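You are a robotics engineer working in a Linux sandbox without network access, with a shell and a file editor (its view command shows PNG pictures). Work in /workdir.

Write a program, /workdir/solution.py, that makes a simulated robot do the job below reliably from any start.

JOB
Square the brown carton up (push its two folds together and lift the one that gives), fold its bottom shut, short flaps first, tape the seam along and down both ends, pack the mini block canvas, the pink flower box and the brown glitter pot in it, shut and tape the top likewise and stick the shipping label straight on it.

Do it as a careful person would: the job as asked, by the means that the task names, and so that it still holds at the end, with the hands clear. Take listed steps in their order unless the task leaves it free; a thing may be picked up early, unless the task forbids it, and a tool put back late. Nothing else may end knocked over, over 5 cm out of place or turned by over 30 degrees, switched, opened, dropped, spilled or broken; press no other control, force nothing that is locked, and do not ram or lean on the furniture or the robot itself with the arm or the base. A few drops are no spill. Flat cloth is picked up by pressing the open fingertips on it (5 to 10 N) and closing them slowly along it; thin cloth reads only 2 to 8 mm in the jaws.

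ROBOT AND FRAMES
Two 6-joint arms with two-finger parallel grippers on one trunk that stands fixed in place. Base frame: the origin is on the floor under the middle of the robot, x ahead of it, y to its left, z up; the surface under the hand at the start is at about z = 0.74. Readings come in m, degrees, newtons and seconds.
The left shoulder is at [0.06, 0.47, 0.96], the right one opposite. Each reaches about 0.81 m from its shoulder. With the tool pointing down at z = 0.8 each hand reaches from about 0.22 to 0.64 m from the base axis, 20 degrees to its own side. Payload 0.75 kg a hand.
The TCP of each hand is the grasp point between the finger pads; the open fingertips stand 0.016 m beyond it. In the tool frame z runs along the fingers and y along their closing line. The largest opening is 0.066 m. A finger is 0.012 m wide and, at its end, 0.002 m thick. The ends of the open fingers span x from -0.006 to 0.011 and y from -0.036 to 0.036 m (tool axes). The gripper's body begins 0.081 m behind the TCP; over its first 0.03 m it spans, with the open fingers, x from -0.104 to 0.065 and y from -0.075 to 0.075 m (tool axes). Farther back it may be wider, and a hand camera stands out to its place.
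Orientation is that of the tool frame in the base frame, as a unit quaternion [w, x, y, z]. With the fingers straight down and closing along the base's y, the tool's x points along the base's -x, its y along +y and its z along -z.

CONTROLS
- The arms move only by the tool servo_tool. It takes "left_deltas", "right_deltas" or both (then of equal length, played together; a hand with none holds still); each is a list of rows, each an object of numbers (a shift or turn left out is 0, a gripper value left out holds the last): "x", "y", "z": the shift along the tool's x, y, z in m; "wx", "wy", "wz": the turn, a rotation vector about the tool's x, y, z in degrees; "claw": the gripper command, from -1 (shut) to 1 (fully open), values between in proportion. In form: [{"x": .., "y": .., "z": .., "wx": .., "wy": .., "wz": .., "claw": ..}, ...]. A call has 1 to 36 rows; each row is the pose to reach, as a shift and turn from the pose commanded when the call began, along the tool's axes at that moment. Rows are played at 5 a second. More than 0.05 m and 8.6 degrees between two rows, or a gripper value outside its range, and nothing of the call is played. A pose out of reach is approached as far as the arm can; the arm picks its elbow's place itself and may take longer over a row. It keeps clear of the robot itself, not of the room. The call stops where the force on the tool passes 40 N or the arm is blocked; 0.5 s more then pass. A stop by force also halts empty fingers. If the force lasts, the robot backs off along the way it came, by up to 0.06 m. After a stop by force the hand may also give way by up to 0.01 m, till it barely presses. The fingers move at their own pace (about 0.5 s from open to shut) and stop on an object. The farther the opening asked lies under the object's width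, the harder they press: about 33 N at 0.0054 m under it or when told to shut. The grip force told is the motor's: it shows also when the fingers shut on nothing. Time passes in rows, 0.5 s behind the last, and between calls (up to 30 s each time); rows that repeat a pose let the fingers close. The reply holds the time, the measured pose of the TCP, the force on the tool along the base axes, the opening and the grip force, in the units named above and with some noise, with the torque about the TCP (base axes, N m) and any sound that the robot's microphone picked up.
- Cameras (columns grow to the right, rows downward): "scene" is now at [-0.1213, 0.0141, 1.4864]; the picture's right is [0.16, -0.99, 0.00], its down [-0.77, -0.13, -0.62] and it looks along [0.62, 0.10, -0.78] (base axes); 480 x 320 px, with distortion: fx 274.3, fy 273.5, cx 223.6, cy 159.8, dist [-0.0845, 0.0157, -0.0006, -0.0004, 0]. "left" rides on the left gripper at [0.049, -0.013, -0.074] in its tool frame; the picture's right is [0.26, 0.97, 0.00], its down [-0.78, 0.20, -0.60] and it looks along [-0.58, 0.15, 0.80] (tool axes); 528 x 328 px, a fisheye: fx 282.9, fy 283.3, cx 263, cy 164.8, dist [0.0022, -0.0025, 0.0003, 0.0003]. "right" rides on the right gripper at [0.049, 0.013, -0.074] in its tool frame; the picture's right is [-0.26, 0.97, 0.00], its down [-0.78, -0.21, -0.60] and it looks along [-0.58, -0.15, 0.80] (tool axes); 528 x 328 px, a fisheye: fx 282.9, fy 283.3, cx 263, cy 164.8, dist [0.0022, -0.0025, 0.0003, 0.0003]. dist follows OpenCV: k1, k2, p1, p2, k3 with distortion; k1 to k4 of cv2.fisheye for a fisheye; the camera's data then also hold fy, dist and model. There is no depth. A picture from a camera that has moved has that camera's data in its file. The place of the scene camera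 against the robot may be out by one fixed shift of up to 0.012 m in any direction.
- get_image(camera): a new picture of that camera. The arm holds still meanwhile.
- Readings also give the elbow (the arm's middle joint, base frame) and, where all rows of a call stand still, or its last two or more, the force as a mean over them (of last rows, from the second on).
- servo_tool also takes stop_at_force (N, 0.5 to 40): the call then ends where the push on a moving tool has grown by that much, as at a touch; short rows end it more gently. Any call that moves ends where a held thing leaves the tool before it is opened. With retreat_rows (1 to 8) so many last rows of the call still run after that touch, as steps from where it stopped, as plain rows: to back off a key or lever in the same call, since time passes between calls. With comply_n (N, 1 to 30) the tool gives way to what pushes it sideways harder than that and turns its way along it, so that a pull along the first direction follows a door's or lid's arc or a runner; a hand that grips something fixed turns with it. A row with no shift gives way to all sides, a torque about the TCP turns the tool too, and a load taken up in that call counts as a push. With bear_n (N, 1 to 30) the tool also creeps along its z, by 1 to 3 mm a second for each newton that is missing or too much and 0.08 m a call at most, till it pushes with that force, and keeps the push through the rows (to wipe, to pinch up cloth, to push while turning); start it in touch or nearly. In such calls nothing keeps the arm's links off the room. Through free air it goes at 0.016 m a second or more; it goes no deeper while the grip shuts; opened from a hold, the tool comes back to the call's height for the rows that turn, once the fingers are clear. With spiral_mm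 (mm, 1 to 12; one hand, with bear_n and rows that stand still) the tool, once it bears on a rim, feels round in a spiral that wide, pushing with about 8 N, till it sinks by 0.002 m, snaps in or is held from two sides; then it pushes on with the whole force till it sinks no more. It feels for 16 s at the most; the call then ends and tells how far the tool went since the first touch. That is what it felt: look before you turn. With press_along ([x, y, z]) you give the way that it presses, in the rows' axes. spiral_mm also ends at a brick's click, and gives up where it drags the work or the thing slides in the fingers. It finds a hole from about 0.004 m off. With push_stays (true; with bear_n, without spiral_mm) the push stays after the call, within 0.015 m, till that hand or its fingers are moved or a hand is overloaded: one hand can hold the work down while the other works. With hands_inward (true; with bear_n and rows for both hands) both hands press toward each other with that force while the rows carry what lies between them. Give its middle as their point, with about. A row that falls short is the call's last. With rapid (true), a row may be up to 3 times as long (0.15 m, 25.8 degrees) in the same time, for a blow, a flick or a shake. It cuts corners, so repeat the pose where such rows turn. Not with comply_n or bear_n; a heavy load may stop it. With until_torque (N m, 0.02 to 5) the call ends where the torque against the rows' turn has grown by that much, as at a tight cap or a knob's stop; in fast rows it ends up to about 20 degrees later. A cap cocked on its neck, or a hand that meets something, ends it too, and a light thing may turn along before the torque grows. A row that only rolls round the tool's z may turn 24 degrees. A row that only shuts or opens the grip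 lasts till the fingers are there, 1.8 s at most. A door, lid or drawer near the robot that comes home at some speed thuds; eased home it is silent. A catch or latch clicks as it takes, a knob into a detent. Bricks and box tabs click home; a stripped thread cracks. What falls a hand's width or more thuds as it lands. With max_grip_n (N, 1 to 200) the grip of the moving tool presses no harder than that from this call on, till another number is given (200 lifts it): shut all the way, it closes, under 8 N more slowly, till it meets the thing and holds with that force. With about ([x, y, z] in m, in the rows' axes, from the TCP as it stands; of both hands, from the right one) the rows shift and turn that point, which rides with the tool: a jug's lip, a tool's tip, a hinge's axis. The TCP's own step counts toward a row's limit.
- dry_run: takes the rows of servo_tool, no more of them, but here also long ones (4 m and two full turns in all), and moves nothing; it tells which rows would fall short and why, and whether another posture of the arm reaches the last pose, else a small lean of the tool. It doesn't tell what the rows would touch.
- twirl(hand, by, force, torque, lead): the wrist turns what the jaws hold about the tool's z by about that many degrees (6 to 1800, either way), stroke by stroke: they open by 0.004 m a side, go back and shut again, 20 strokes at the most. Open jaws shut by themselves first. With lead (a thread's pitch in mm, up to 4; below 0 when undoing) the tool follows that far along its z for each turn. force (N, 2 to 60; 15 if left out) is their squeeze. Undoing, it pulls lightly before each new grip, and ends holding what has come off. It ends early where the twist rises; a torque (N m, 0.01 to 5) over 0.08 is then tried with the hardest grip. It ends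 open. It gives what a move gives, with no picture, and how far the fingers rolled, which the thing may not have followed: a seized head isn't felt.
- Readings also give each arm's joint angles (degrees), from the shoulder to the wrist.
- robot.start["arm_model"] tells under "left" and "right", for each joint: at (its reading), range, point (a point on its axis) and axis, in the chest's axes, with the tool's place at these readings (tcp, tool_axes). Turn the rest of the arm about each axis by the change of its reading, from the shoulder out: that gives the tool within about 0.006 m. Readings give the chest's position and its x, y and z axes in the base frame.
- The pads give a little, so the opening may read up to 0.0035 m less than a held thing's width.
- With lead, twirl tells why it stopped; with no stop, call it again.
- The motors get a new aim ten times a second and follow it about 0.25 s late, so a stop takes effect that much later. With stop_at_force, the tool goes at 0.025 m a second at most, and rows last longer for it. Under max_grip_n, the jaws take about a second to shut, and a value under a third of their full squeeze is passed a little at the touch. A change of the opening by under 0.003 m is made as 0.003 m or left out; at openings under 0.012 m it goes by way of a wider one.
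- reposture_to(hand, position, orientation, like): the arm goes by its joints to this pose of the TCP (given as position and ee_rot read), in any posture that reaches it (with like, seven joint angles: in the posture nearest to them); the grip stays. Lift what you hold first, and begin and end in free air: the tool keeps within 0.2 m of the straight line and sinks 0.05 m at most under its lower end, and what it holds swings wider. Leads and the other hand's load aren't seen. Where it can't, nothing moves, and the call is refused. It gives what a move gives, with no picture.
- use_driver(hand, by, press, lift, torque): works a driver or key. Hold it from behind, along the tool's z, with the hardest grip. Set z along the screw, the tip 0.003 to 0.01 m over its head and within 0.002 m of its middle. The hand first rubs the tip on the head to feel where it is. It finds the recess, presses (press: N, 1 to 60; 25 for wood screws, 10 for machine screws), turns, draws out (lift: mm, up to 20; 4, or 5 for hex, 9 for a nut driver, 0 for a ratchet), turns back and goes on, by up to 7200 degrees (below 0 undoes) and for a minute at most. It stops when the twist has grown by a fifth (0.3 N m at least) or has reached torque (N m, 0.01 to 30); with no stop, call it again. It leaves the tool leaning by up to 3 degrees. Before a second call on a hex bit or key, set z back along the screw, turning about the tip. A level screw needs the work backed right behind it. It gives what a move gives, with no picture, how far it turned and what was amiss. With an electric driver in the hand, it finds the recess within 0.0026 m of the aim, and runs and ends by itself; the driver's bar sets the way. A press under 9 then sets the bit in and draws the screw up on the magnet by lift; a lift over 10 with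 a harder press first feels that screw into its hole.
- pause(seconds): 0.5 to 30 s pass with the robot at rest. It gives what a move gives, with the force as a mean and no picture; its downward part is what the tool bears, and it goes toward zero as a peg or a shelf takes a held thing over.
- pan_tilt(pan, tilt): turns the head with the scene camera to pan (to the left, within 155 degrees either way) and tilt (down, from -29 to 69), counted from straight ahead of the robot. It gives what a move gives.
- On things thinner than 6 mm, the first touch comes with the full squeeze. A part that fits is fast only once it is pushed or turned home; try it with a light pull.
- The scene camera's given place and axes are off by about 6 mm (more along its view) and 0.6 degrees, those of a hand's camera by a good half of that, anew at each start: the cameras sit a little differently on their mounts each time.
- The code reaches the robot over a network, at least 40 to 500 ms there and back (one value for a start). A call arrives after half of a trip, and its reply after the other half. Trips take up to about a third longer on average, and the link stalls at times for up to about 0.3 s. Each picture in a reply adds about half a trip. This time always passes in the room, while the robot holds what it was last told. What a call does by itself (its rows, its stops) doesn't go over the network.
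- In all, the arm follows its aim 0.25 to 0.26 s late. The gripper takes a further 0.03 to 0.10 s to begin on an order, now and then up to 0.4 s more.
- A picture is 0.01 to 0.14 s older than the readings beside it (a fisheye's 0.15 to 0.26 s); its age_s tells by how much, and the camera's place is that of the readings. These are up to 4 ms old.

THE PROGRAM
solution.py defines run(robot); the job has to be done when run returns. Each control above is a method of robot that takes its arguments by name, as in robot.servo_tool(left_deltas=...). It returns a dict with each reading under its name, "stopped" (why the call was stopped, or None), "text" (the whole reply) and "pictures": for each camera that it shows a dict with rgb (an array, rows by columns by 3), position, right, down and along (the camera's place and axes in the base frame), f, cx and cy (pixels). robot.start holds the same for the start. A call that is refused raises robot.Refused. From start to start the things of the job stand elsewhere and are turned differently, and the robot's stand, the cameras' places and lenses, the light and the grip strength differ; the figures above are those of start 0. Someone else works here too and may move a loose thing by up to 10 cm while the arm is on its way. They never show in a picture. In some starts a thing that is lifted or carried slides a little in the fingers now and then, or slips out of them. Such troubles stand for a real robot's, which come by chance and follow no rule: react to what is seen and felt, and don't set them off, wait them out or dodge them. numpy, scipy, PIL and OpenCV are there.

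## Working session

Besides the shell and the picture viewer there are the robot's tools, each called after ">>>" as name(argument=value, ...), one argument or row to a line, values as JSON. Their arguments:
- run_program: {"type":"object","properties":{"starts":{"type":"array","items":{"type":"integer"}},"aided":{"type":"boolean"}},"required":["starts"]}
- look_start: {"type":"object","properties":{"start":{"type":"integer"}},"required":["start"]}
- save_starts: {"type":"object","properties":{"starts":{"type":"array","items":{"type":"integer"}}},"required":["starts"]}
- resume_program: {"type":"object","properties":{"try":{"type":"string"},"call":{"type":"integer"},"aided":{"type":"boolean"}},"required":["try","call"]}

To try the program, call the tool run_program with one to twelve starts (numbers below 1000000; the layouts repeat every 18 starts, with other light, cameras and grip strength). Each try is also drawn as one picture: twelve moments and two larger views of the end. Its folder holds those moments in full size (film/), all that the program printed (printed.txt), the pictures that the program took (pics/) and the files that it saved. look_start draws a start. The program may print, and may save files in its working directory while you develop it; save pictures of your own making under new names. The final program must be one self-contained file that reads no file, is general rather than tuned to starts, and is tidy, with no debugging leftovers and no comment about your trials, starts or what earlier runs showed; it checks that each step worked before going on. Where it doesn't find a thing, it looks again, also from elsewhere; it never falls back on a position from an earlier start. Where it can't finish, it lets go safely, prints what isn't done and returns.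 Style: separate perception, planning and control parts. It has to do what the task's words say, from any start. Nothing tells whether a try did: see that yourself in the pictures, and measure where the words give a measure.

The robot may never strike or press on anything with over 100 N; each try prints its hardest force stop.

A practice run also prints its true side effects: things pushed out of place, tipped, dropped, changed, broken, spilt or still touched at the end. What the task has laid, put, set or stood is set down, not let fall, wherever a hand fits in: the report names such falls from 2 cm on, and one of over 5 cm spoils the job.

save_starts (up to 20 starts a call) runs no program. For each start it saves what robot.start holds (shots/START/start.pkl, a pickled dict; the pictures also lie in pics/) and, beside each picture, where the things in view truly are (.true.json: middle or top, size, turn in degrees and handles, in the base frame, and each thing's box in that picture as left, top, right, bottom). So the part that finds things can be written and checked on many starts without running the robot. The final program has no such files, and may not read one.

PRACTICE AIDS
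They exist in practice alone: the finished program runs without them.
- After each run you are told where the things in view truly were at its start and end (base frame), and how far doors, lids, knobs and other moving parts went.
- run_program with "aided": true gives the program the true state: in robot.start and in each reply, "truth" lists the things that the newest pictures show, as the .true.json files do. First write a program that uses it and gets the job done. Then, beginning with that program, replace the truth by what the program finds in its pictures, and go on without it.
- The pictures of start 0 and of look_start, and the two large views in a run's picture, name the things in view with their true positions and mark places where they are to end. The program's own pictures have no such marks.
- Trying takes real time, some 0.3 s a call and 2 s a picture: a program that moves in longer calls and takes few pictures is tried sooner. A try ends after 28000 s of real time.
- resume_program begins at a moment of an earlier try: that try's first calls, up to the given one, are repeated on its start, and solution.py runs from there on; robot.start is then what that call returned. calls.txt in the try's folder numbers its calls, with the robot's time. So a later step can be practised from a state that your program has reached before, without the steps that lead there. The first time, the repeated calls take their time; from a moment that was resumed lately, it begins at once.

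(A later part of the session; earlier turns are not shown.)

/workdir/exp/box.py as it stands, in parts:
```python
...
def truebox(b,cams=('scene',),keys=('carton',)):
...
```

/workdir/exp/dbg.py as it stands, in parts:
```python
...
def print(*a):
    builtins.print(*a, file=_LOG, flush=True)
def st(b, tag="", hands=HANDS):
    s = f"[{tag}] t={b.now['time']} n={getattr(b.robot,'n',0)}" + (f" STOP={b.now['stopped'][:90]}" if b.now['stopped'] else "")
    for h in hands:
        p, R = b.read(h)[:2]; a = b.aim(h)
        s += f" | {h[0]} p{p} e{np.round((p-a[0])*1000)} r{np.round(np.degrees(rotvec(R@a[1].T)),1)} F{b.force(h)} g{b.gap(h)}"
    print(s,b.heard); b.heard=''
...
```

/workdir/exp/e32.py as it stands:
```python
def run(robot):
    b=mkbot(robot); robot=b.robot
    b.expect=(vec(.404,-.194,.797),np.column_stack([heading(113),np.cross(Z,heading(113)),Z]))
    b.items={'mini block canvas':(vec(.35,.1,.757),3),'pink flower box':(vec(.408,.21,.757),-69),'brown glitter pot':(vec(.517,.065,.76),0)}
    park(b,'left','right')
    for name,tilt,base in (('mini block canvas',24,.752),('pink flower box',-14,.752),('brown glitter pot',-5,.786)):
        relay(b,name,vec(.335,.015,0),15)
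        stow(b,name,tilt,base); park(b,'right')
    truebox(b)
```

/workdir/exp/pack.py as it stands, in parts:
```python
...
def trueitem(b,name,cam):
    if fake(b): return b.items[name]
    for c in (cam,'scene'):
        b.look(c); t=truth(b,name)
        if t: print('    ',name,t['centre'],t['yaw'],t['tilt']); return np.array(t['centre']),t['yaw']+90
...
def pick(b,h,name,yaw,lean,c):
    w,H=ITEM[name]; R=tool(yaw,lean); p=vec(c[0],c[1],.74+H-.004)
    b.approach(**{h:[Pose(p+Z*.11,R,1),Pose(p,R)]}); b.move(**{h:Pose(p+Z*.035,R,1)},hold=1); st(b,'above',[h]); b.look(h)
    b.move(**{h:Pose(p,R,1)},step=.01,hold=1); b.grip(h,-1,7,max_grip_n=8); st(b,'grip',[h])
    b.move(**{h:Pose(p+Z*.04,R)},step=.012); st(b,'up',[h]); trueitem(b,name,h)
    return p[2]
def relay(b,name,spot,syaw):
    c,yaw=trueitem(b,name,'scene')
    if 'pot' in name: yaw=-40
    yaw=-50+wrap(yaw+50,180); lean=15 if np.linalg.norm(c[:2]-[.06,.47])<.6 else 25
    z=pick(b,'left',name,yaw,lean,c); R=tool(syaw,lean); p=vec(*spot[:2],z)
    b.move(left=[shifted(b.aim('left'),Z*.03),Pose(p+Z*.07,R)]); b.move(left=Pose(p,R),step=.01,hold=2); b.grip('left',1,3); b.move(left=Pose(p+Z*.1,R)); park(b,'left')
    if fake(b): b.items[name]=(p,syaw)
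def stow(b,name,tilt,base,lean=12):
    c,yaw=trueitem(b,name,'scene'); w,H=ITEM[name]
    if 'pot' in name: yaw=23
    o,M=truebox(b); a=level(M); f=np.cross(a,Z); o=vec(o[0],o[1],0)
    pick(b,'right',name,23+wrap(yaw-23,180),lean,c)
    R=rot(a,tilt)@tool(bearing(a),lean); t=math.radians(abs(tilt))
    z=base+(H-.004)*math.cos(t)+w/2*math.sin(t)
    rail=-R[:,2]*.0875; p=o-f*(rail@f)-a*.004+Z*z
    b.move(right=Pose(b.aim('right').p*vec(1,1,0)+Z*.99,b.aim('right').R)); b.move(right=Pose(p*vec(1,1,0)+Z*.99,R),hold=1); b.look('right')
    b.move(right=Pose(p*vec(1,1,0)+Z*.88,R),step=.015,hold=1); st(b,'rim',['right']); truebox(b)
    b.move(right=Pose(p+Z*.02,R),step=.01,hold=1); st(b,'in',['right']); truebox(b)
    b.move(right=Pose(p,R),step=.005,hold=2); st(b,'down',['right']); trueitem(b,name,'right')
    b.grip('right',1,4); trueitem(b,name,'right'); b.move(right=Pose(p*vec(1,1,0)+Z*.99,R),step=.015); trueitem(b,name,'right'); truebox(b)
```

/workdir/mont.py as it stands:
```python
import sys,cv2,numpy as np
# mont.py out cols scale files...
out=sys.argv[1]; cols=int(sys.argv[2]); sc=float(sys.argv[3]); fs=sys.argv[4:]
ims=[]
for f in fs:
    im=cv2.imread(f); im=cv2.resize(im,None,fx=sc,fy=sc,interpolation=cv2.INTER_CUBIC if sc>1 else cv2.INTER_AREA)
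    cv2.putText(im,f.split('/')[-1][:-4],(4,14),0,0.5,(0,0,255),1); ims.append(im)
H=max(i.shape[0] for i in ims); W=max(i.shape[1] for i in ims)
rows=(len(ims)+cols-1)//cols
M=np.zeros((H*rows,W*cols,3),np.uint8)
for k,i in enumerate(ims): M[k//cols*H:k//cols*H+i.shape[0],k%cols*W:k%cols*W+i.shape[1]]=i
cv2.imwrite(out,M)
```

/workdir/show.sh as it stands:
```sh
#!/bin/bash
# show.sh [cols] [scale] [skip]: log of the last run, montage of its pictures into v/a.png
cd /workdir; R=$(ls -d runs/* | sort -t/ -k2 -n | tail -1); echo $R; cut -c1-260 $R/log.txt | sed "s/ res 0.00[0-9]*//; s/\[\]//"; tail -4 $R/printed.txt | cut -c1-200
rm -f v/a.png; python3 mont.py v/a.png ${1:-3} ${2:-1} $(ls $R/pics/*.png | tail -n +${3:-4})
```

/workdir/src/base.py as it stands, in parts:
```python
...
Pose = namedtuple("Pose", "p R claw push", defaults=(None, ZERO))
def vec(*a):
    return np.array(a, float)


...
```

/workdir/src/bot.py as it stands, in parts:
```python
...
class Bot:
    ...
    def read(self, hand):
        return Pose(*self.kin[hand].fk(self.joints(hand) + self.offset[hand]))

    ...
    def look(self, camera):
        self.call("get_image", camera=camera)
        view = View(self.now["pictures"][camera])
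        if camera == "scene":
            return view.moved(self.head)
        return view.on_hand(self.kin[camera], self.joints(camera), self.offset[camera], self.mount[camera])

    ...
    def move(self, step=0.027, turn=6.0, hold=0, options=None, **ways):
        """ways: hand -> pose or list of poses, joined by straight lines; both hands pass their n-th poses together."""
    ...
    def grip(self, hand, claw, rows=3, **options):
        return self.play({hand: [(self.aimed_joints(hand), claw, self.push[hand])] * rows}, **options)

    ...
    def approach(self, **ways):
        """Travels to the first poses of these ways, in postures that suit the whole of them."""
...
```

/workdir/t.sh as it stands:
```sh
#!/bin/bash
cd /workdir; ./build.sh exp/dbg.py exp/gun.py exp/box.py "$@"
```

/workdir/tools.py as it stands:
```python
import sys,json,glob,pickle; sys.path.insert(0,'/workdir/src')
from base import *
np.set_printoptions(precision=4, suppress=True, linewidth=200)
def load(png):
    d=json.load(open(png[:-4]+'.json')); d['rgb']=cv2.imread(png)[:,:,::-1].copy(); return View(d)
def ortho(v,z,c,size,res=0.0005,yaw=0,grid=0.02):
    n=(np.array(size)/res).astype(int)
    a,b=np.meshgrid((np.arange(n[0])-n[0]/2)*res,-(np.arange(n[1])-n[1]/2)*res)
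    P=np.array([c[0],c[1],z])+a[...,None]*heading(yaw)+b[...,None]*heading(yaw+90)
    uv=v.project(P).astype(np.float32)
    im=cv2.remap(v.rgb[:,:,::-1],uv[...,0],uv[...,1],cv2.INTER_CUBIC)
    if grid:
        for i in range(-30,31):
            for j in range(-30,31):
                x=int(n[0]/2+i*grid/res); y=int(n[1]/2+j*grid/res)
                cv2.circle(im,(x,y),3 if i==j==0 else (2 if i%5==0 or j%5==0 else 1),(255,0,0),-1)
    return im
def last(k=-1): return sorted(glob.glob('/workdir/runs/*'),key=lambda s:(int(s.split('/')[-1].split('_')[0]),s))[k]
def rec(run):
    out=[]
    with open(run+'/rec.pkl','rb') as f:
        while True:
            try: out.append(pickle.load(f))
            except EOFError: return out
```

>>> resume_program(
  try="063_start9",
  call=154,
  aided=true,
)

```text
start 9: the program ran to its end; ended at 473 s after 117 calls; force stops 6, the hardest at 56 N; side effects: none; picture: runs/065_start9/film.png
truly, at the start (base frame, m): brown carton middle [0.435, -0.09, 0.742], turned -90.0 degrees; mini block canvas middle [0.35, 0.1, 0.757], turned -87.0 degrees; brown carton inside top [0.385, -0.09, 0.823], turned -90.0 degrees; pink flower box middle [0.408, 0.21, 0.757], turned -159.0 degrees; brown glitter pot middle [0.517, 0.065, 0.76], turned 143.0 degrees; shipping label middle [0.545, 0.175, 0.815], turned -90.0 degrees; label feeder middle [0.571, 0.175, 0.777], turned -90.0 degrees; brown carton left bottom flap middle [0.343, -0.06, 0.748], turned to 0.0 degrees (shut 90.0, open 0.0); brown carton back bottom flap middle [0.339, -0.25, 0.751], turned to 0.0 degrees (shut 90.0, open 0.0); brown carton front bottom flap middle [0.339, -0.09, 0.742], turned to 0.0 degrees (shut 90.0, open 0.0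); brown carton left wall middle [0.435, -0.06, 0.748], turned to 2.0 degrees (shut 90.0, open 0.0); brown carton back wall middle [0.435, -0.25, 0.751], turned to 178.0 degrees (shut 90.0, open 0.0); brown carton left top flap middle [0.527, -0.06, 0.748], turned to 0.0 degrees (shut 90.0, open 0.0); brown carton front top flap middle [0.531, -0.09, 0.742], turned to 0.0 degrees (shut 90.0, open 0.0); brown carton back top flap middle [0.531, -0.25, 0.751], turned to 0.0 degrees (shut 90.0, open 0.0)
truly, at the end (base frame, m): brown carton middle [0.384, -0.254, 0.797], turned -50.0 degrees; mini block canvas middle [0.332, 0.009, 0.757], turned -58.0 degrees; pink flower box middle [0.314, 0.085, 0.757], turned -88.0 degrees; brown glitter pot middle [0.278, 0.033, 0.778], turned -148.0 degrees; shipping label middle [0.544, 0.176, 0.815], turned -91.0 degrees; brown carton right top flap middle [0.395, -0.393, 0.89], turned to -1.2 degrees (shut 90.0, open 0.0); brown carton back top flap middle [0.271, -0.352, 0.891], turned to 19.3 degrees (shut 90.0, open 0.0); brown carton right wall middle [0.394, -0.393, 0.797], turned to 89.1 degrees (shut 90.0, open 0.0); brown carton front top flap middle [0.388, -0.251, 0.894], turned to -5.8 degrees (shut 90.0, open 0.0); brown carton back wall middle [0.26, -0.36, 0.797], turned to 90.9 degrees (shut 90.0, open 0.0); brown carton right bottom flap middle [0.368, -0.362, 0.748], turned to 93.8 degrees (shut 90.0, open 0.0); red tape gun middle [0.473, -0.519, 0.769], turned 3.0 degrees; brown carton left top flap middle [0.248, -0.218, 0.89], turned to -6.3 degrees (shut 90.0, open 0.0); brown carton back bottom flap middle [0.292, -0.334, 0.742], turned to 90.5 degrees (shut 90.0, open 0.0); brown carton front bottom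 flap middle [0.353, -0.28, 0.742], turned to 90.4 degrees (shut 90.0, open 0.0); brown carton left wall middle [0.25, -0.221, 0.797], turned to 89.1 degrees (shut 90.0, open 0.0)
truly, parts that move: brown carton left bottom flap turns from 90 (shut) to 0 (open) degrees: 0 at the start, 0 to 95.3 on the way, 92.4 at the end; brown carton back bottom flap turns from 90 (shut) to 0 (open) degrees: 0 at the start, 0 to 90.7 on the way, 90.5 at the end; brown carton front bottom flap turns from 90 (shut) to 0 (open) degrees: 0 at the start, 0 to 90.5 on the way, 90.4 at the end; brown carton left wall turns from 90 (shut) to 0 (open) degrees: 2 at the start, 2 to 89.2 on the way, 89.1 at the end; brown carton back wall turns from 90 (shut) to 0 (open) degrees: 178 at the start, 90.8 to 178 on the way, 90.9 at the end; brown carton left top flap turns from 90 (shut) to 0 (open) degrees: 0 at the start, -18.7 to 1.5 on the way, -6.3 at the end; brown carton front top flap turns from 90 (shut) to 0 (open) degrees: 0 at the start, -18.3 to 4.6 on the way, -5.8 at the end; brown carton back top flap turns from 90 (shut) to 0 (open) degrees: 0 at the start, 0 to 49.7 on the way, 19.3 at the end
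```

```bash
cd /workdir && ./show.sh 6 .55 1 | sed 's/ u \[.*//'
```

```text
runs/065_start9
     mini block canvas [0.35, 0.1, 0.757] -87.0 0
[above] t=291.3 n=4 | l p[0.346 0.103 0.803] e[-4.  3. -3.] r[0.2 0.8 0.4] F[ 1.4 -2.6  4.3] g0.066 
[grip] t=296.2 n=7 | l p[0.345 0.102 0.766] e[-5.  2. -5.] r[0.1 0.7 0.2] F[ 2.  -3.   3.4] g0.0508 
[up] t=297.7 n=8 | l p[0.345 0.102 0.806] e[-5.  2. -5.] r[0.3 0.8 0.3] F[ 0.9  0.5 -7.6] g0.0508 
     mini block canvas [0.35, 0.101, 0.798] -87.0 0
     mini block canvas [0.335, 0.017, 0.757] -75.0 0
    box [ 0.404 -0.194  0.797] a [-0.396  0.918 -0.002]
[above] t=314.0 n=18 | r p[0.329 0.038 0.842] e[-6. 21. 36.] r[ 3.  -3.6  6.4] F[-1.6  5.8 27.8] g0.0653 
[grip] t=322.9 n=21 | r p[0.326 0.031 0.79 ] e[-9. 14. 19.] r[ 1.8 -1.6  2.6] F[-1.9 -0.3 19.8] g0.0 
[up] t=324.4 n=22 | r p[0.33  0.017 0.806] e[-5.  0. -5.] r[-0.5  0.3  0.2] F[ 0.2  2.2 -5.8] g0.0 
     mini block canvas [0.337, 0.008, 0.757] -75.0 0
[rim] t=333.8 n=27 | r p[ 0.371 -0.214  0.876] e[-2. -3. -4.] r[-0.5  0.2 -0.1] F[0.4 0.9 3.9] g0.0 
    box [ 0.409 -0.187  0.797] a [-0.555  0.832 -0.   ]
[in] t=336.2 n=29 STOP=stopped in row 8 (right hand): the force on the tool passed its limit at 56 N (the reading | r p[ 0.38  -0.211  0.846] e[0. 0. 0.] r[0. 0. 0.] F[3.7 1.7 6.8] g0.0 
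    box [ 0.408 -0.188  0.799] a [-0.556  0.831  0.001]
[down] t=338.8 n=31 STOP=stopped in row 9 (right hand): the force on the tool passed its limit at 45 N (the reading | r p[ 0.386 -0.208  0.847] e[0. 0. 0.] r[0. 0. 0.] F[-0.1  0.1  5.6] g0.0 
     mini block canvas [0.337, 0.008, 0.757] -75.0 0
     mini block canvas [0.337, 0.008, 0.757] -75.0 0
     mini block canvas [0.337, 0.008, 0.757] -75.0 0
    box [ 0.404 -0.192  0.797] a [-0.536  0.844 -0.   ]
     pink flower box [0.408, 0.21, 0.757] -159.0 0
[above] t=352.4 n=42 | l p[0.402 0.212 0.798] e[-6.  2. -7.] r[0.8 1.3 0.2] F[ 2.1 -1.7  4.5] g0.0658 
[grip] t=357.5 n=45 | l p[0.401 0.212 0.763] e[-7.  2. -7.] r[0.6 1.7 0.4] F[ 0.3 -0.6  3.1] g0.0512 
[up] t=359.0 n=46 | l p[0.402 0.212 0.804] e[-6.  2. -6.] r[0.4 1.4 0.4] F[-0.8 -0.1 -7.4] g0.051 
     pink flower box [0.404, 0.207, 0.799] -159.0 0
     pink flower box [0.331, 0.017, 0.788] -77.0 23
    box [ 0.404 -0.192  0.797] a [-0.536  0.844 -0.001]
[above] t=378.7 n=56 | r p[0.329 0.02  0.806] e[-2.  3.  1.] r[-0.3 -1.   0.8] F[-3.9 -6.5  3.2] g0.066 
[grip] t=387.6 n=59 | r p[0.334 0.028 0.794] e[ 3. 11. 24.] r[ 1.6 -2.7  1.2] F[-1.6 -4.4 17.7] g0.0 
[up] t=389.1 n=60 | r p[0.329 0.02  0.811] e[-2.  3.  1.] r[ 0.3 -1.   0.6] F[ 2.7  6.8 -5.5] g0.0 
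     pink flower box [0.316, 0.063, 0.757] -71.0 0
[rim] t=399.1 n=65 | r p[ 0.426 -0.184  0.885] e[2. 0. 5.] r[-0.3 -1.1  0.3] F[1.8 1.2 6.4] g0.0 
    box [ 0.432 -0.217  0.797] a [-0.622  0.783  0.001]
[in] t=401.4 n=67 STOP=stopped in row 7 (right hand): the force on the tool passed its limit at 41 N (the reading | r p[ 0.443 -0.17   0.881] e[0. 0. 0.] r[0. 0. 0.] F[0.1 0.3 3.7] g0.0 
    box [ 0.424 -0.224  0.81 ] a [-0.624  0.781 -0.001]
[down] t=404.8 n=69 STOP=stopped in row 12 (right hand): the force on the tool passed its limit at 40 N (the readin | r p[ 0.452 -0.164  0.88 ] e[0. 0. 0.] r[0. 0. 0.] F[1.3 1.3 3.1] g0.0 
     pink flower box [0.316, 0.063, 0.757] -71.0 0
     pink flower box [0.316, 0.063, 0.757] -71.0 0
     pink flower box [0.316, 0.063, 0.757] -71.0 0
    box [ 0.437 -0.198  0.797] a [-0.749  0.662  0.001]
     brown glitter pot [0.517, 0.065, 0.76] 143.0 0
[above] t=418.5 n=80 | l p[0.514 0.062 0.804] e[-3. -3. -7.] r[ 0.7  0.7 -0.5] F[ 1.6 -2.   8.7] g0.0654 
[grip] t=423.6 n=83 | l p[0.52  0.057 0.792] e[ 3. -8. 16.] r[-0.1 -1.8 -2.2] F[-7.   5.4 23.7] g0.049 
[up] t=425.1 n=84 | l p[0.515 0.068 0.802] e[ -2.   3. -14.] r[0.8 1.3 0.2] F[ 6.8 -6.1 -7.9] g0.049 
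     brown glitter pot [0.508, 0.072, 0.771] 144.0 2
     brown glitter pot [0.31, -0.001, 0.786] -154.0 0
    box [ 0.437 -0.199  0.797] a [-0.75   0.662 -0.002]
[above] t=443.6 n=94 | r p[0.307 0.016 0.845] e[-3. 17. 34.] r[ 2.7 -3.1  5.7] F[-4.3 -5.1 26.9] g0.0655 
[grip] t=447.5 n=97 | r p[0.309 0.025 0.842] e[-0.  1.  1.] r[-0.1  0.1 -0.2] F[ 0.8  0.3 -1.6] g0.0381 
[up] t=448.9 n=98 | r p[0.304 0.015 0.84 ] e[-6. 16. 24.] r[ 2.  -2.5  5.7] F[-2.3  3.5 18.8] g0.0169 
     brown glitter pot [0.277, 0.033, 0.778] -148.0 27
[rim] t=459.7 n=104 | r p[ 0.444 -0.197  0.882] e[-0. -1.  2.] r[ 0.1  0.2 -0.3] F[1.6 0.2 5.2] g0.0 
    box [ 0.332 -0.251  0.797] a [-0.231  0.973  0.   ]
[in] t=461.6 n=106 | r p[ 0.458 -0.194  0.873] e[14.  2. 29.] r[ 1.7 -3.3 -0.4] F[10.7  3.  37.7] g0.0 
    box [ 0.332 -0.251  0.797] a [-0.231  0.973  0.   ]
[down] t=462.9 n=108 STOP=stopped in row 2 (right hand): the force on the tool passed its limit at 47 N (the reading | r p[ 0.459 -0.193  0.874] e[0. 0. 0.] r[0. 0. 0.] F[-2.5 -1.5 -0.3] g0.0 
     brown glitter pot [0.278, 0.033, 0.778] -148.0 26
     brown glitter pot [0.278, 0.033, 0.778] -148.0 26
     brown glitter pot [0.278, 0.033, 0.778] -148.0 26
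    box [ 0.322 -0.307  0.797] a [-0.645  0.764 -0.   ]
    box [ 0.322 -0.307  0.797] a [-0.645  0.764 -0.001]
```

View /workdir/v/a.png

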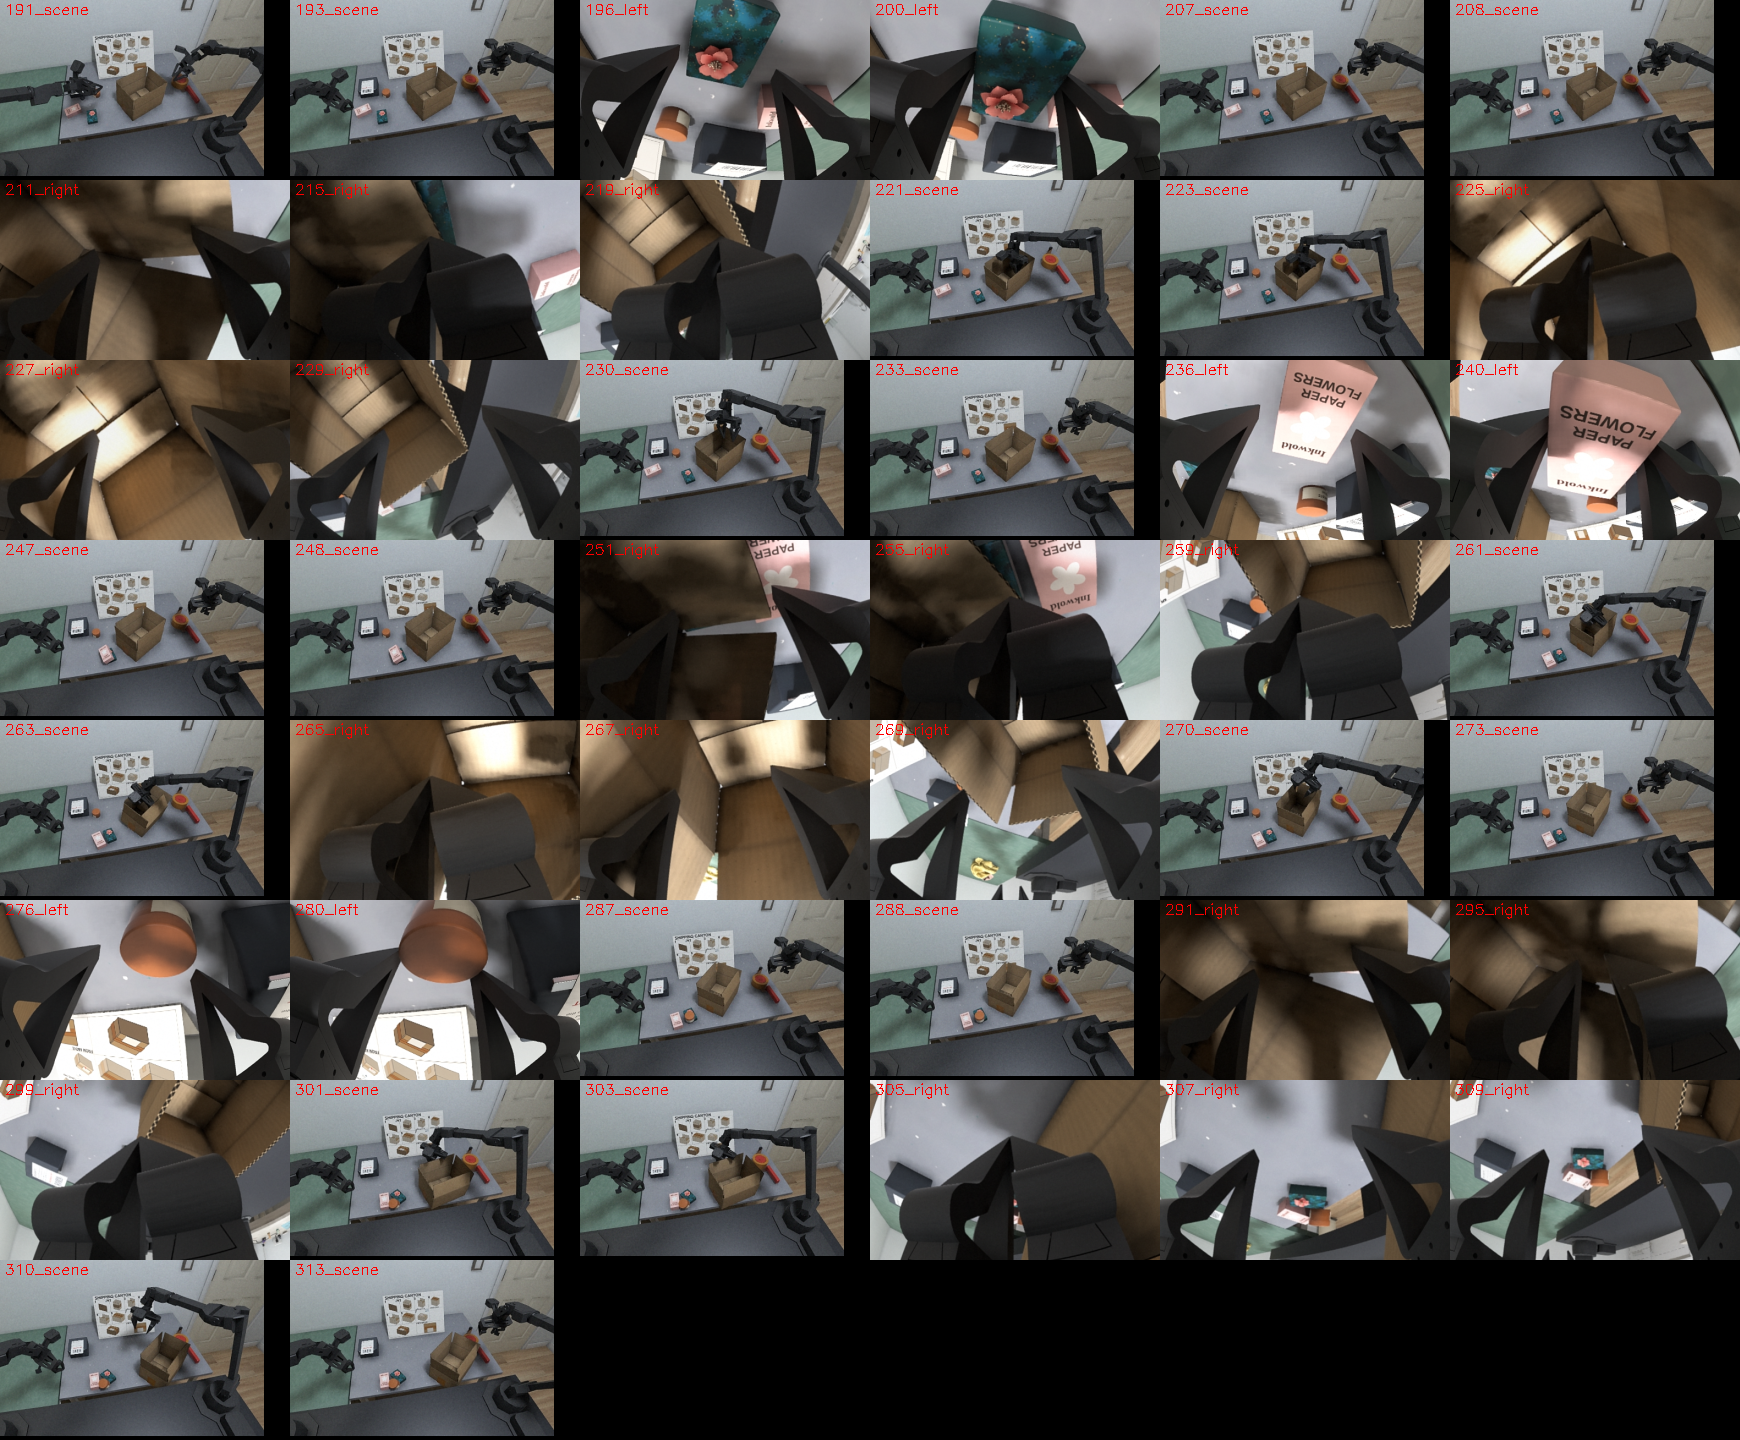

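```bash
cd /workdir && python3 - <<'E'
from tools import *
L=[r for r in rec('runs/065_start9') if r[0]!='note']
for i,(n,k,o) in enumerate(L):
    if 16<=i<32:
        if n=='servo_tool': print(i,len(k.get('right_deltas',[])),o['right_position'],o['right_joint angles'],o['right_ft_force'],o['stopped'] and o['stopped'][:200])
        elif k['camera']=='right': print(i,'pic',o['pictures']['right']['position'],o['pictures']['right']['along'])
E
python3 mont.py v/a.png 2 1.2 runs/065_start9/pics/{211_right,215_right,221_scene,223_scene}.png; ls runs/065_start9/film
```

```text
17 14 [0.329, 0.0143, 0.8746] [63.8, 41.0, 0.0, 63.7, -8.4, 69.4, 54.5] [-6.5, -13.2, -0.4] None
18 4 [0.331, 0.0343, 0.8406] [65.0, 43.5, 0.0, 66.5, -10.8, 58.8, 52.0] [-1.6, 5.8, 27.8] None
19 pic [0.2648 0.0239 0.8987] [ 0.7642  0.1123 -0.6353]
20 5 [0.3273, 0.0252, 0.792] [64.7, 47.7, 0.0, 68.0, -10.3, 55.9, 56.3] [-5.0, -10.3, 21.3] None
21 7 [0.3276, 0.0272, 0.7895] [64.8, 48.0, 0.0, 68.0, -10.6, 55.2, 56.4] [-1.9, -0.3, 19.8] None
22 4 [0.3318, 0.0135, 0.805] [63.5, 46.5, 0.0, 67.4, -9.2, 60.3, 56.0] [0.2, 2.2, -5.8] None
23 pic [0.2691 0.0139 0.8677] [ 0.7246 -0.0074 -0.6891]
24 7 [0.3313, 0.0126, 0.9841] [63.4, 38.0, 0.0, 47.9, -7.6, 87.7, 51.2] [-7.2, -15.3, -4.5] None
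25 18 [0.3722, -0.2145, 0.9902] [31.4, 24.9, 0.0, 73.1, 16.8, 105.2, -75.7] [-10.9, -5.9, -2.5] None
26 pic [ 0.4093 -0.2678  1.0502] [-0.4082  0.6236 -0.6667]
27 9 [0.371, -0.2151, 0.8793] [31.4, 31.0, 0.0, 85.0, 16.2, 87.8, -80.4] [0.4, 0.9, 3.9] None
29 8 [0.38, -0.2113, 0.8494] [30.7, 33.7, 0.0, 86.1, 17.3, 81.8, -80.3] [3.7, 1.7, 6.8] stopped in row 8 (right hand): the force on the tool passed its limit at 56 N (the readings are from after the stop); the commanded pose is now the measured one
31 14 [0.3854, -0.2091, 0.85] [30.6, 33.5, 0.0, 86.0, 17.4, 80.4, -79.9] [-0.1, 0.1, 5.6] stopped in row 9 (right hand): the force on the tool passed its limit at 45 N (the readings are from after the stop); the commanded pose is now the measured one
00_284s.png
01_287s.png
02_309s.png
03_334s.png
04_344s.png
05_373s.png
06_396s.png
07_410s.png
08_438s.png
09_438s.png
10_468s.png
11_473s.png
```

View /workdir/v/a.png

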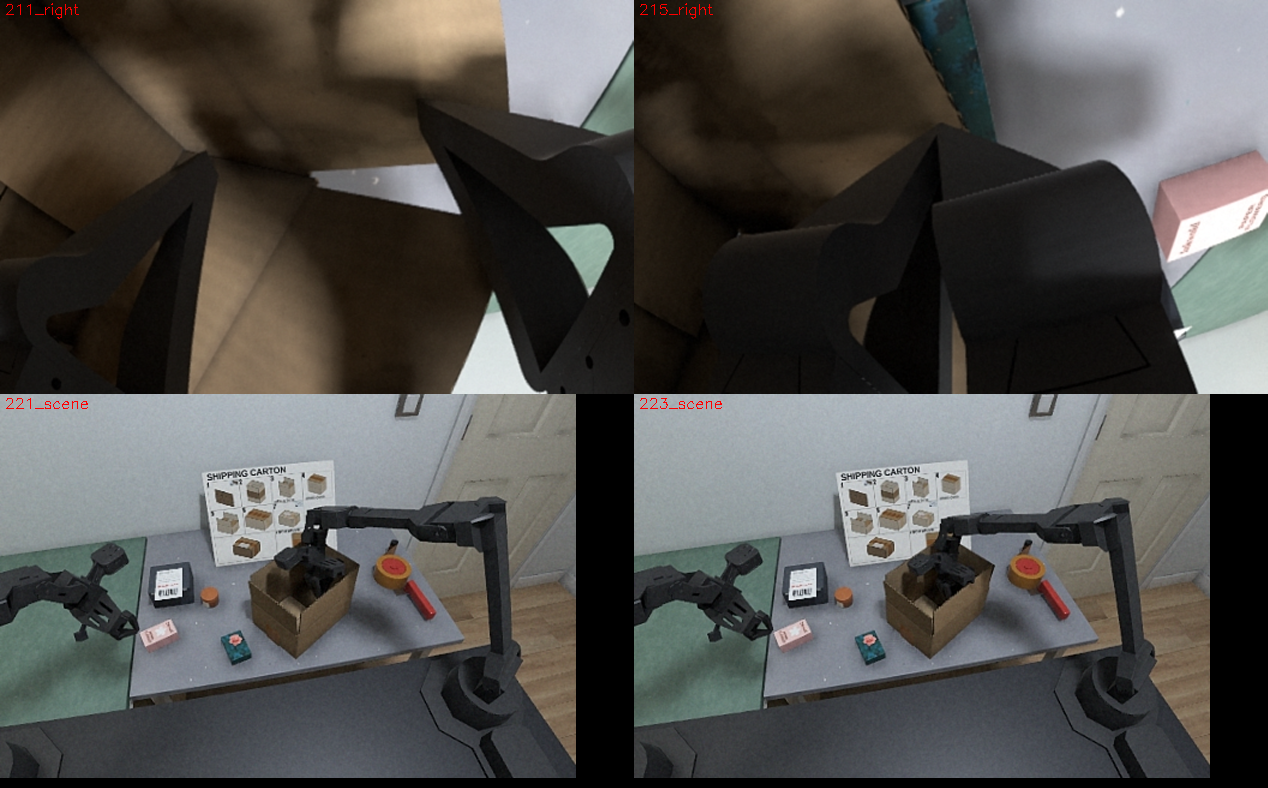

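```bash
cd /workdir && python3 - <<'E'
s=open('exp/pack.py').read()
s=s.replace("b.approach(**{h:[Pose(p+Z*.11,R,1),Pose(p,R)]}); b.move(**{h:Pose(p+Z*.035,R,1)},hold=1); st(b,'above',[h]); b.look(h)","b.approach(**{h:[Pose(p+Z*(.11 if h=='left' else .22),R,1),Pose(p,R)]}); b.move(**{h:Pose(p+Z*.035,R,1)},hold=1); st(b,'above',[h])")
s=s.replace("b.move(right=Pose(p*vec(1,1,0)+Z*.99,R),hold=1); b.look('right')","b.move(right=Pose(p*vec(1,1,0)+Z*.99,R),hold=1); truebox(b)")
s=s.replace("b.move(right=Pose(p,R),step=.005,hold=2); st(b,'down',['right']); trueitem(b,name,'right')","b.move(right=Pose(p,R),step=.005,hold=2); st(b,'down',['right'])")
s=s.replace("b.grip('right',1,4); trueitem(b,name,'right');","b.grip('right',1,4);")
s=s.replace("lean=15 if np.linalg.norm(c[:2]-[.06,.47])<.6 else 25","lean=15 if np.linalg.norm(c[:2]-[.06,.47])<.55 else 25")
open('exp/pack.py','w').write(s)
E
./t.sh exp/pack.py exp/e32.py && python3 sim.py runs/063_start9 2>&1 | tail | cut -c1-400
```

```text
ok 165 s
```

>>> resume_program(
  try="063_start9",
  call=154,
  aided=true,
)

```text
start 9: the program ran to its end; ended at 466 s after 102 calls; force stops 0; side effects: none; picture: runs/066_start9/film.png
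truly, at the start (base frame, m): brown carton middle [0.435, -0.09, 0.742], turned -90.0 degrees; mini block canvas middle [0.35, 0.1, 0.757], turned -87.0 degrees; brown carton inside top [0.385, -0.09, 0.823], turned -90.0 degrees; pink flower box middle [0.408, 0.21, 0.757], turned -159.0 degrees; brown glitter pot middle [0.517, 0.065, 0.76], turned 143.0 degrees; shipping label middle [0.545, 0.175, 0.815], turned -90.0 degrees; label feeder middle [0.571, 0.175, 0.777], turned -90.0 degrees; brown carton left bottom flap middle [0.343, -0.06, 0.748], turned to 0.0 degrees (shut 90.0, open 0.0); brown carton back bottom flap middle [0.339, -0.25, 0.751], turned to 0.0 degrees (shut 90.0, open 0.0); brown carton front bottom flap middle [0.339, -0.09, 0.742], turned to 0.0 degrees (shut 90.0, open 0.0); brown carton left wall middle [0.435, -0.06, 0.748], turned to 2.0 degrees (shut 90.0, open 0.0); brown carton back wall middle [0.435, -0.25, 0.751], turned to 178.0 degrees (shut 90.0, open 0.0); brown carton left top flap middle [0.527, -0.06, 0.748], turned to 0.0 degrees (shut 90.0, open 0.0); brown carton front top flap middle [0.531, -0.09, 0.742], turned to 0.0 degrees (shut 90.0, open 0.0); brown carton back top flap middle [0.531, -0.25, 0.751], turned to 0.0 degrees (shut 90.0, open 0.0)
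truly, at the end (base frame, m): brown carton middle [0.475, -0.164, 0.797], turned -67.0 degrees; pink flower box middle [0.421, -0.188, 0.77], turned 23.0 degrees; brown glitter pot middle [0.406, -0.195, 0.807], turned -75.0 degrees; shipping label middle [0.544, 0.176, 0.815], turned -90.0 degrees; brown carton right top flap middle [0.443, -0.3, 0.89], turned to 0.1 degrees (shut 90.0, open 0.0); brown carton back top flap middle [0.325, -0.23, 0.894], turned to 0.4 degrees (shut 90.0, open 0.0); brown carton right wall middle [0.443, -0.3, 0.797], turned to 89.2 degrees (shut 90.0, open 0.0); red tape gun middle [0.473, -0.519, 0.769], turned 3.0 degrees; brown carton back wall middle [0.325, -0.23, 0.797], turned to 90.8 degrees (shut 90.0, open 0.0); brown carton right bottom flap middle [0.427, -0.263, 0.749], turned to 94.2 degrees (shut 90.0, open 0.0); brown carton left top flap middle [0.356, -0.095, 0.89], turned to 1.5 degrees (shut 90.0, open 0.0); brown carton front top flap middle [0.474, -0.165, 0.894], turned to 0.3 degrees (shut 90.0, open 0.0); label feeder middle [0.57, 0.176, 0.777], turned -90.0 degrees; brown carton left wall middle [0.356, -0.094, 0.797], turned to 89.2 degrees (shut 90.0, open 0.0); brown carton front bottom flap middle [0.437, -0.18, 0.742], turned to 90.5 degrees (shut 90.0, open 0.0); brown carton left bottom flap middle [0.372, -0.131, 0.748], turned to 93.2 degrees (shut 90.0, open 0.0)
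truly, parts that move: brown carton left bottom flap turns from 90 (shut) to 0 (open) degrees: 0 at the start, 0 to 95.3 on the way, 93.2 at the end; brown carton back bottom flap turns from 90 (shut) to 0 (open) degrees: 0 at the start, 0 to 90.7 on the way, 90.6 at the end; brown carton front bottom flap turns from 90 (shut) to 0 (open) degrees: 0 at the start, 0 to 90.5 on the way, 90.5 at the end; brown carton left wall turns from 90 (shut) to 0 (open) degrees: 2 at the start, 2 to 89.2 on the way, 89.2 at the end; brown carton back wall turns from 90 (shut) to 0 (open) degrees: 178 at the start, 90.8 to 178 on the way, 90.8 at the end; brown carton left top flap turns from 90 (shut) to 0 (open) degrees: 0 at the start, 0 to 1.5 on the way, 1.5 at the end; brown carton front top flap turns from 90 (shut) to 0 (open) degrees: 0 at the start, 0 to 1 on the way, 0.3 at the end; brown carton back top flap turns from 90 (shut) to 0 (open) degrees: 0 at the start, 0 to 0.5 on the way, 0.4 at the end
```

```bash
cd /workdir && ./show.sh 6 .5 1 | sed 's/ u \[.*//' | grep -v -E "above|grip\]"; python3 mont.py v/a.png 3 .9 $(ls runs/066_start9/pics/*right.png) $(ls runs/066_start9/pics/*scene.png | tail -3)
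```

```text
runs/066_start9
     mini block canvas [0.35, 0.1, 0.757] -87.0 0
[up] t=297.4 n=7 | l p[0.345 0.102 0.806] e[-5.  2. -5.] r[0.2 0.9 0.2] F[ 0.7  1.2 -7.5] g0.0508 
     mini block canvas [0.349, 0.101, 0.798] -87.0 0
     mini block canvas [0.335, 0.017, 0.757] -75.0 0
    box [ 0.404 -0.194  0.797] a [-0.396  0.918 -0.002]
[up] t=320.4 n=20 | r p[0.332 0.016 0.805] e[-3. -1. -6.] r[-0.6  0.1 -0.1] F[ 1.   1.6 -7.2] g0.0508 
     mini block canvas [0.336, 0.018, 0.797] -75.0 0
    box [ 0.404 -0.194  0.797] a [-0.396  0.918  0.   ]
[rim] t=329.9 n=25 | r p[ 0.372 -0.215  0.876] e[-2. -4. -4.] r[-0.7  0.5  0.2] F[0.6 0.3 3.7] g0.0508 
    box [ 0.404 -0.194  0.797] a [-0.396  0.918  0.   ]
[in] t=332.5 n=27 | r p[ 0.372 -0.215  0.805] e[-2. -3. -7.] r[-0.6  0.4 -0.2] F[-1.2  0.   2.3] g0.0508 
    box [ 0.404 -0.194  0.797] a [-0.396  0.918  0.   ]
[down] t=334.7 n=29 | r p[ 0.372 -0.214  0.788] e[-2. -3. -3.] r[-0.5  0.3 -0.2] F[2.1 0.7 4.8] g0.0508 
     mini block canvas [0.358, -0.213, 0.772] 22.0 2
    box [ 0.404 -0.194  0.797] a [-0.396  0.918 -0.   ]
     pink flower box [0.408, 0.21, 0.757] -159.0 0
[up] t=355.2 n=41 | l p[0.404 0.213 0.806] e[-4.  3. -4.] r[-0.   0.9  0.7] F[-0.7  0.3 -7.7] g0.051 
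     pink flower box [0.406, 0.21, 0.799] -159.0 0
     pink flower box [0.332, 0.017, 0.757] -75.0 0
    box [ 0.404 -0.194  0.797] a [-0.397  0.918 -0.002]
[up] t=381.8 n=54 | r p[0.328 0.016 0.803] e[-4. -1. -7.] r[-0.6  0.2  0.2] F[ 1.4  2.2 -6.5] g0.051 
     pink flower box [0.331, 0.018, 0.799] -75.0 0
    box [ 0.404 -0.194  0.797] a [-0.396  0.918  0.   ]
[rim] t=391.2 n=59 | r p[ 0.423 -0.192  0.876] e[-1. -2. -4.] r[-0.4  0.3 -0. ] F[1.  0.2 3.7] g0.051 
    box [ 0.404 -0.194  0.797] a [-0.396  0.918  0.   ]
[in] t=394.0 n=61 | r p[ 0.423 -0.192  0.802] e[-1. -2. -5.] r[-0.4  0.2 -0.3] F[0.5 1.3 5. ] g0.051 
    box [ 0.404 -0.194  0.797] a [-0.396  0.918  0.001]
[down] t=396.2 n=63 | r p[ 0.423 -0.192  0.783] e[-1. -2. -5.] r[-0.4  0.2 -0.3] F[1.  1.4 4. ] g0.051 
     pink flower box [0.421, -0.188, 0.77] 23.0 1
    box [ 0.4   -0.197  0.797] a [-0.393  0.919  0.001]
     brown glitter pot [0.517, 0.065, 0.76] 143.0 0
[up] t=416.4 n=74 | l p[0.514 0.069 0.806] e[ -3.   4. -10.] r[0.4 1.  0.2] F[ 0.9 -0.4 -9.3] g0.049 
     brown glitter pot [0.507, 0.073, 0.775] 144.0 3
     brown glitter pot [0.324, 0.012, 0.76] -163.0 0
    box [ 0.4   -0.197  0.797] a [-0.394  0.919 -0.002]
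[up] t=442.5 n=87 | r p[0.322 0.011 0.809] e[-2. -1. -7.] r[-0.5  0.3  0.3] F[ 1.4  2.5 -8.7] g0.049 
     brown glitter pot [0.325, 0.013, 0.803] -163.0 0
    box [ 0.4   -0.197  0.797] a [-0.393  0.919  0.001]
[rim] t=451.9 n=92 | r p[ 0.408 -0.2    0.876] e[-0. -2. -4.] r[-0.4  0.3 -0.1] F[1.3 0.9 3.5] g0.049 
    box [ 0.4   -0.197  0.797] a [-0.393  0.919  0.001]
[in] t=453.9 n=94 | r p[ 0.408 -0.2    0.84 ] e[-0. -2. -5.] r[-0.5  0.3  0.2] F[0.3 0.9 3.6] g0.049 
    box [ 0.4   -0.197  0.797] a [-0.394  0.919  0.002]
[down] t=456.1 n=96 | r p[ 0.407 -0.2    0.82 ] e[-1. -2. -5.] r[-0.4  0.3  0. ] F[1.5 0.6 3.5] g0.049 
     brown glitter pot [0.406, -0.195, 0.807] -75.0 1
    box [ 0.4   -0.197  0.797] a [-0.394  0.919 -0.   ]
    box [ 0.4   -0.197  0.797] a [-0.394  0.919 -0.002]
```

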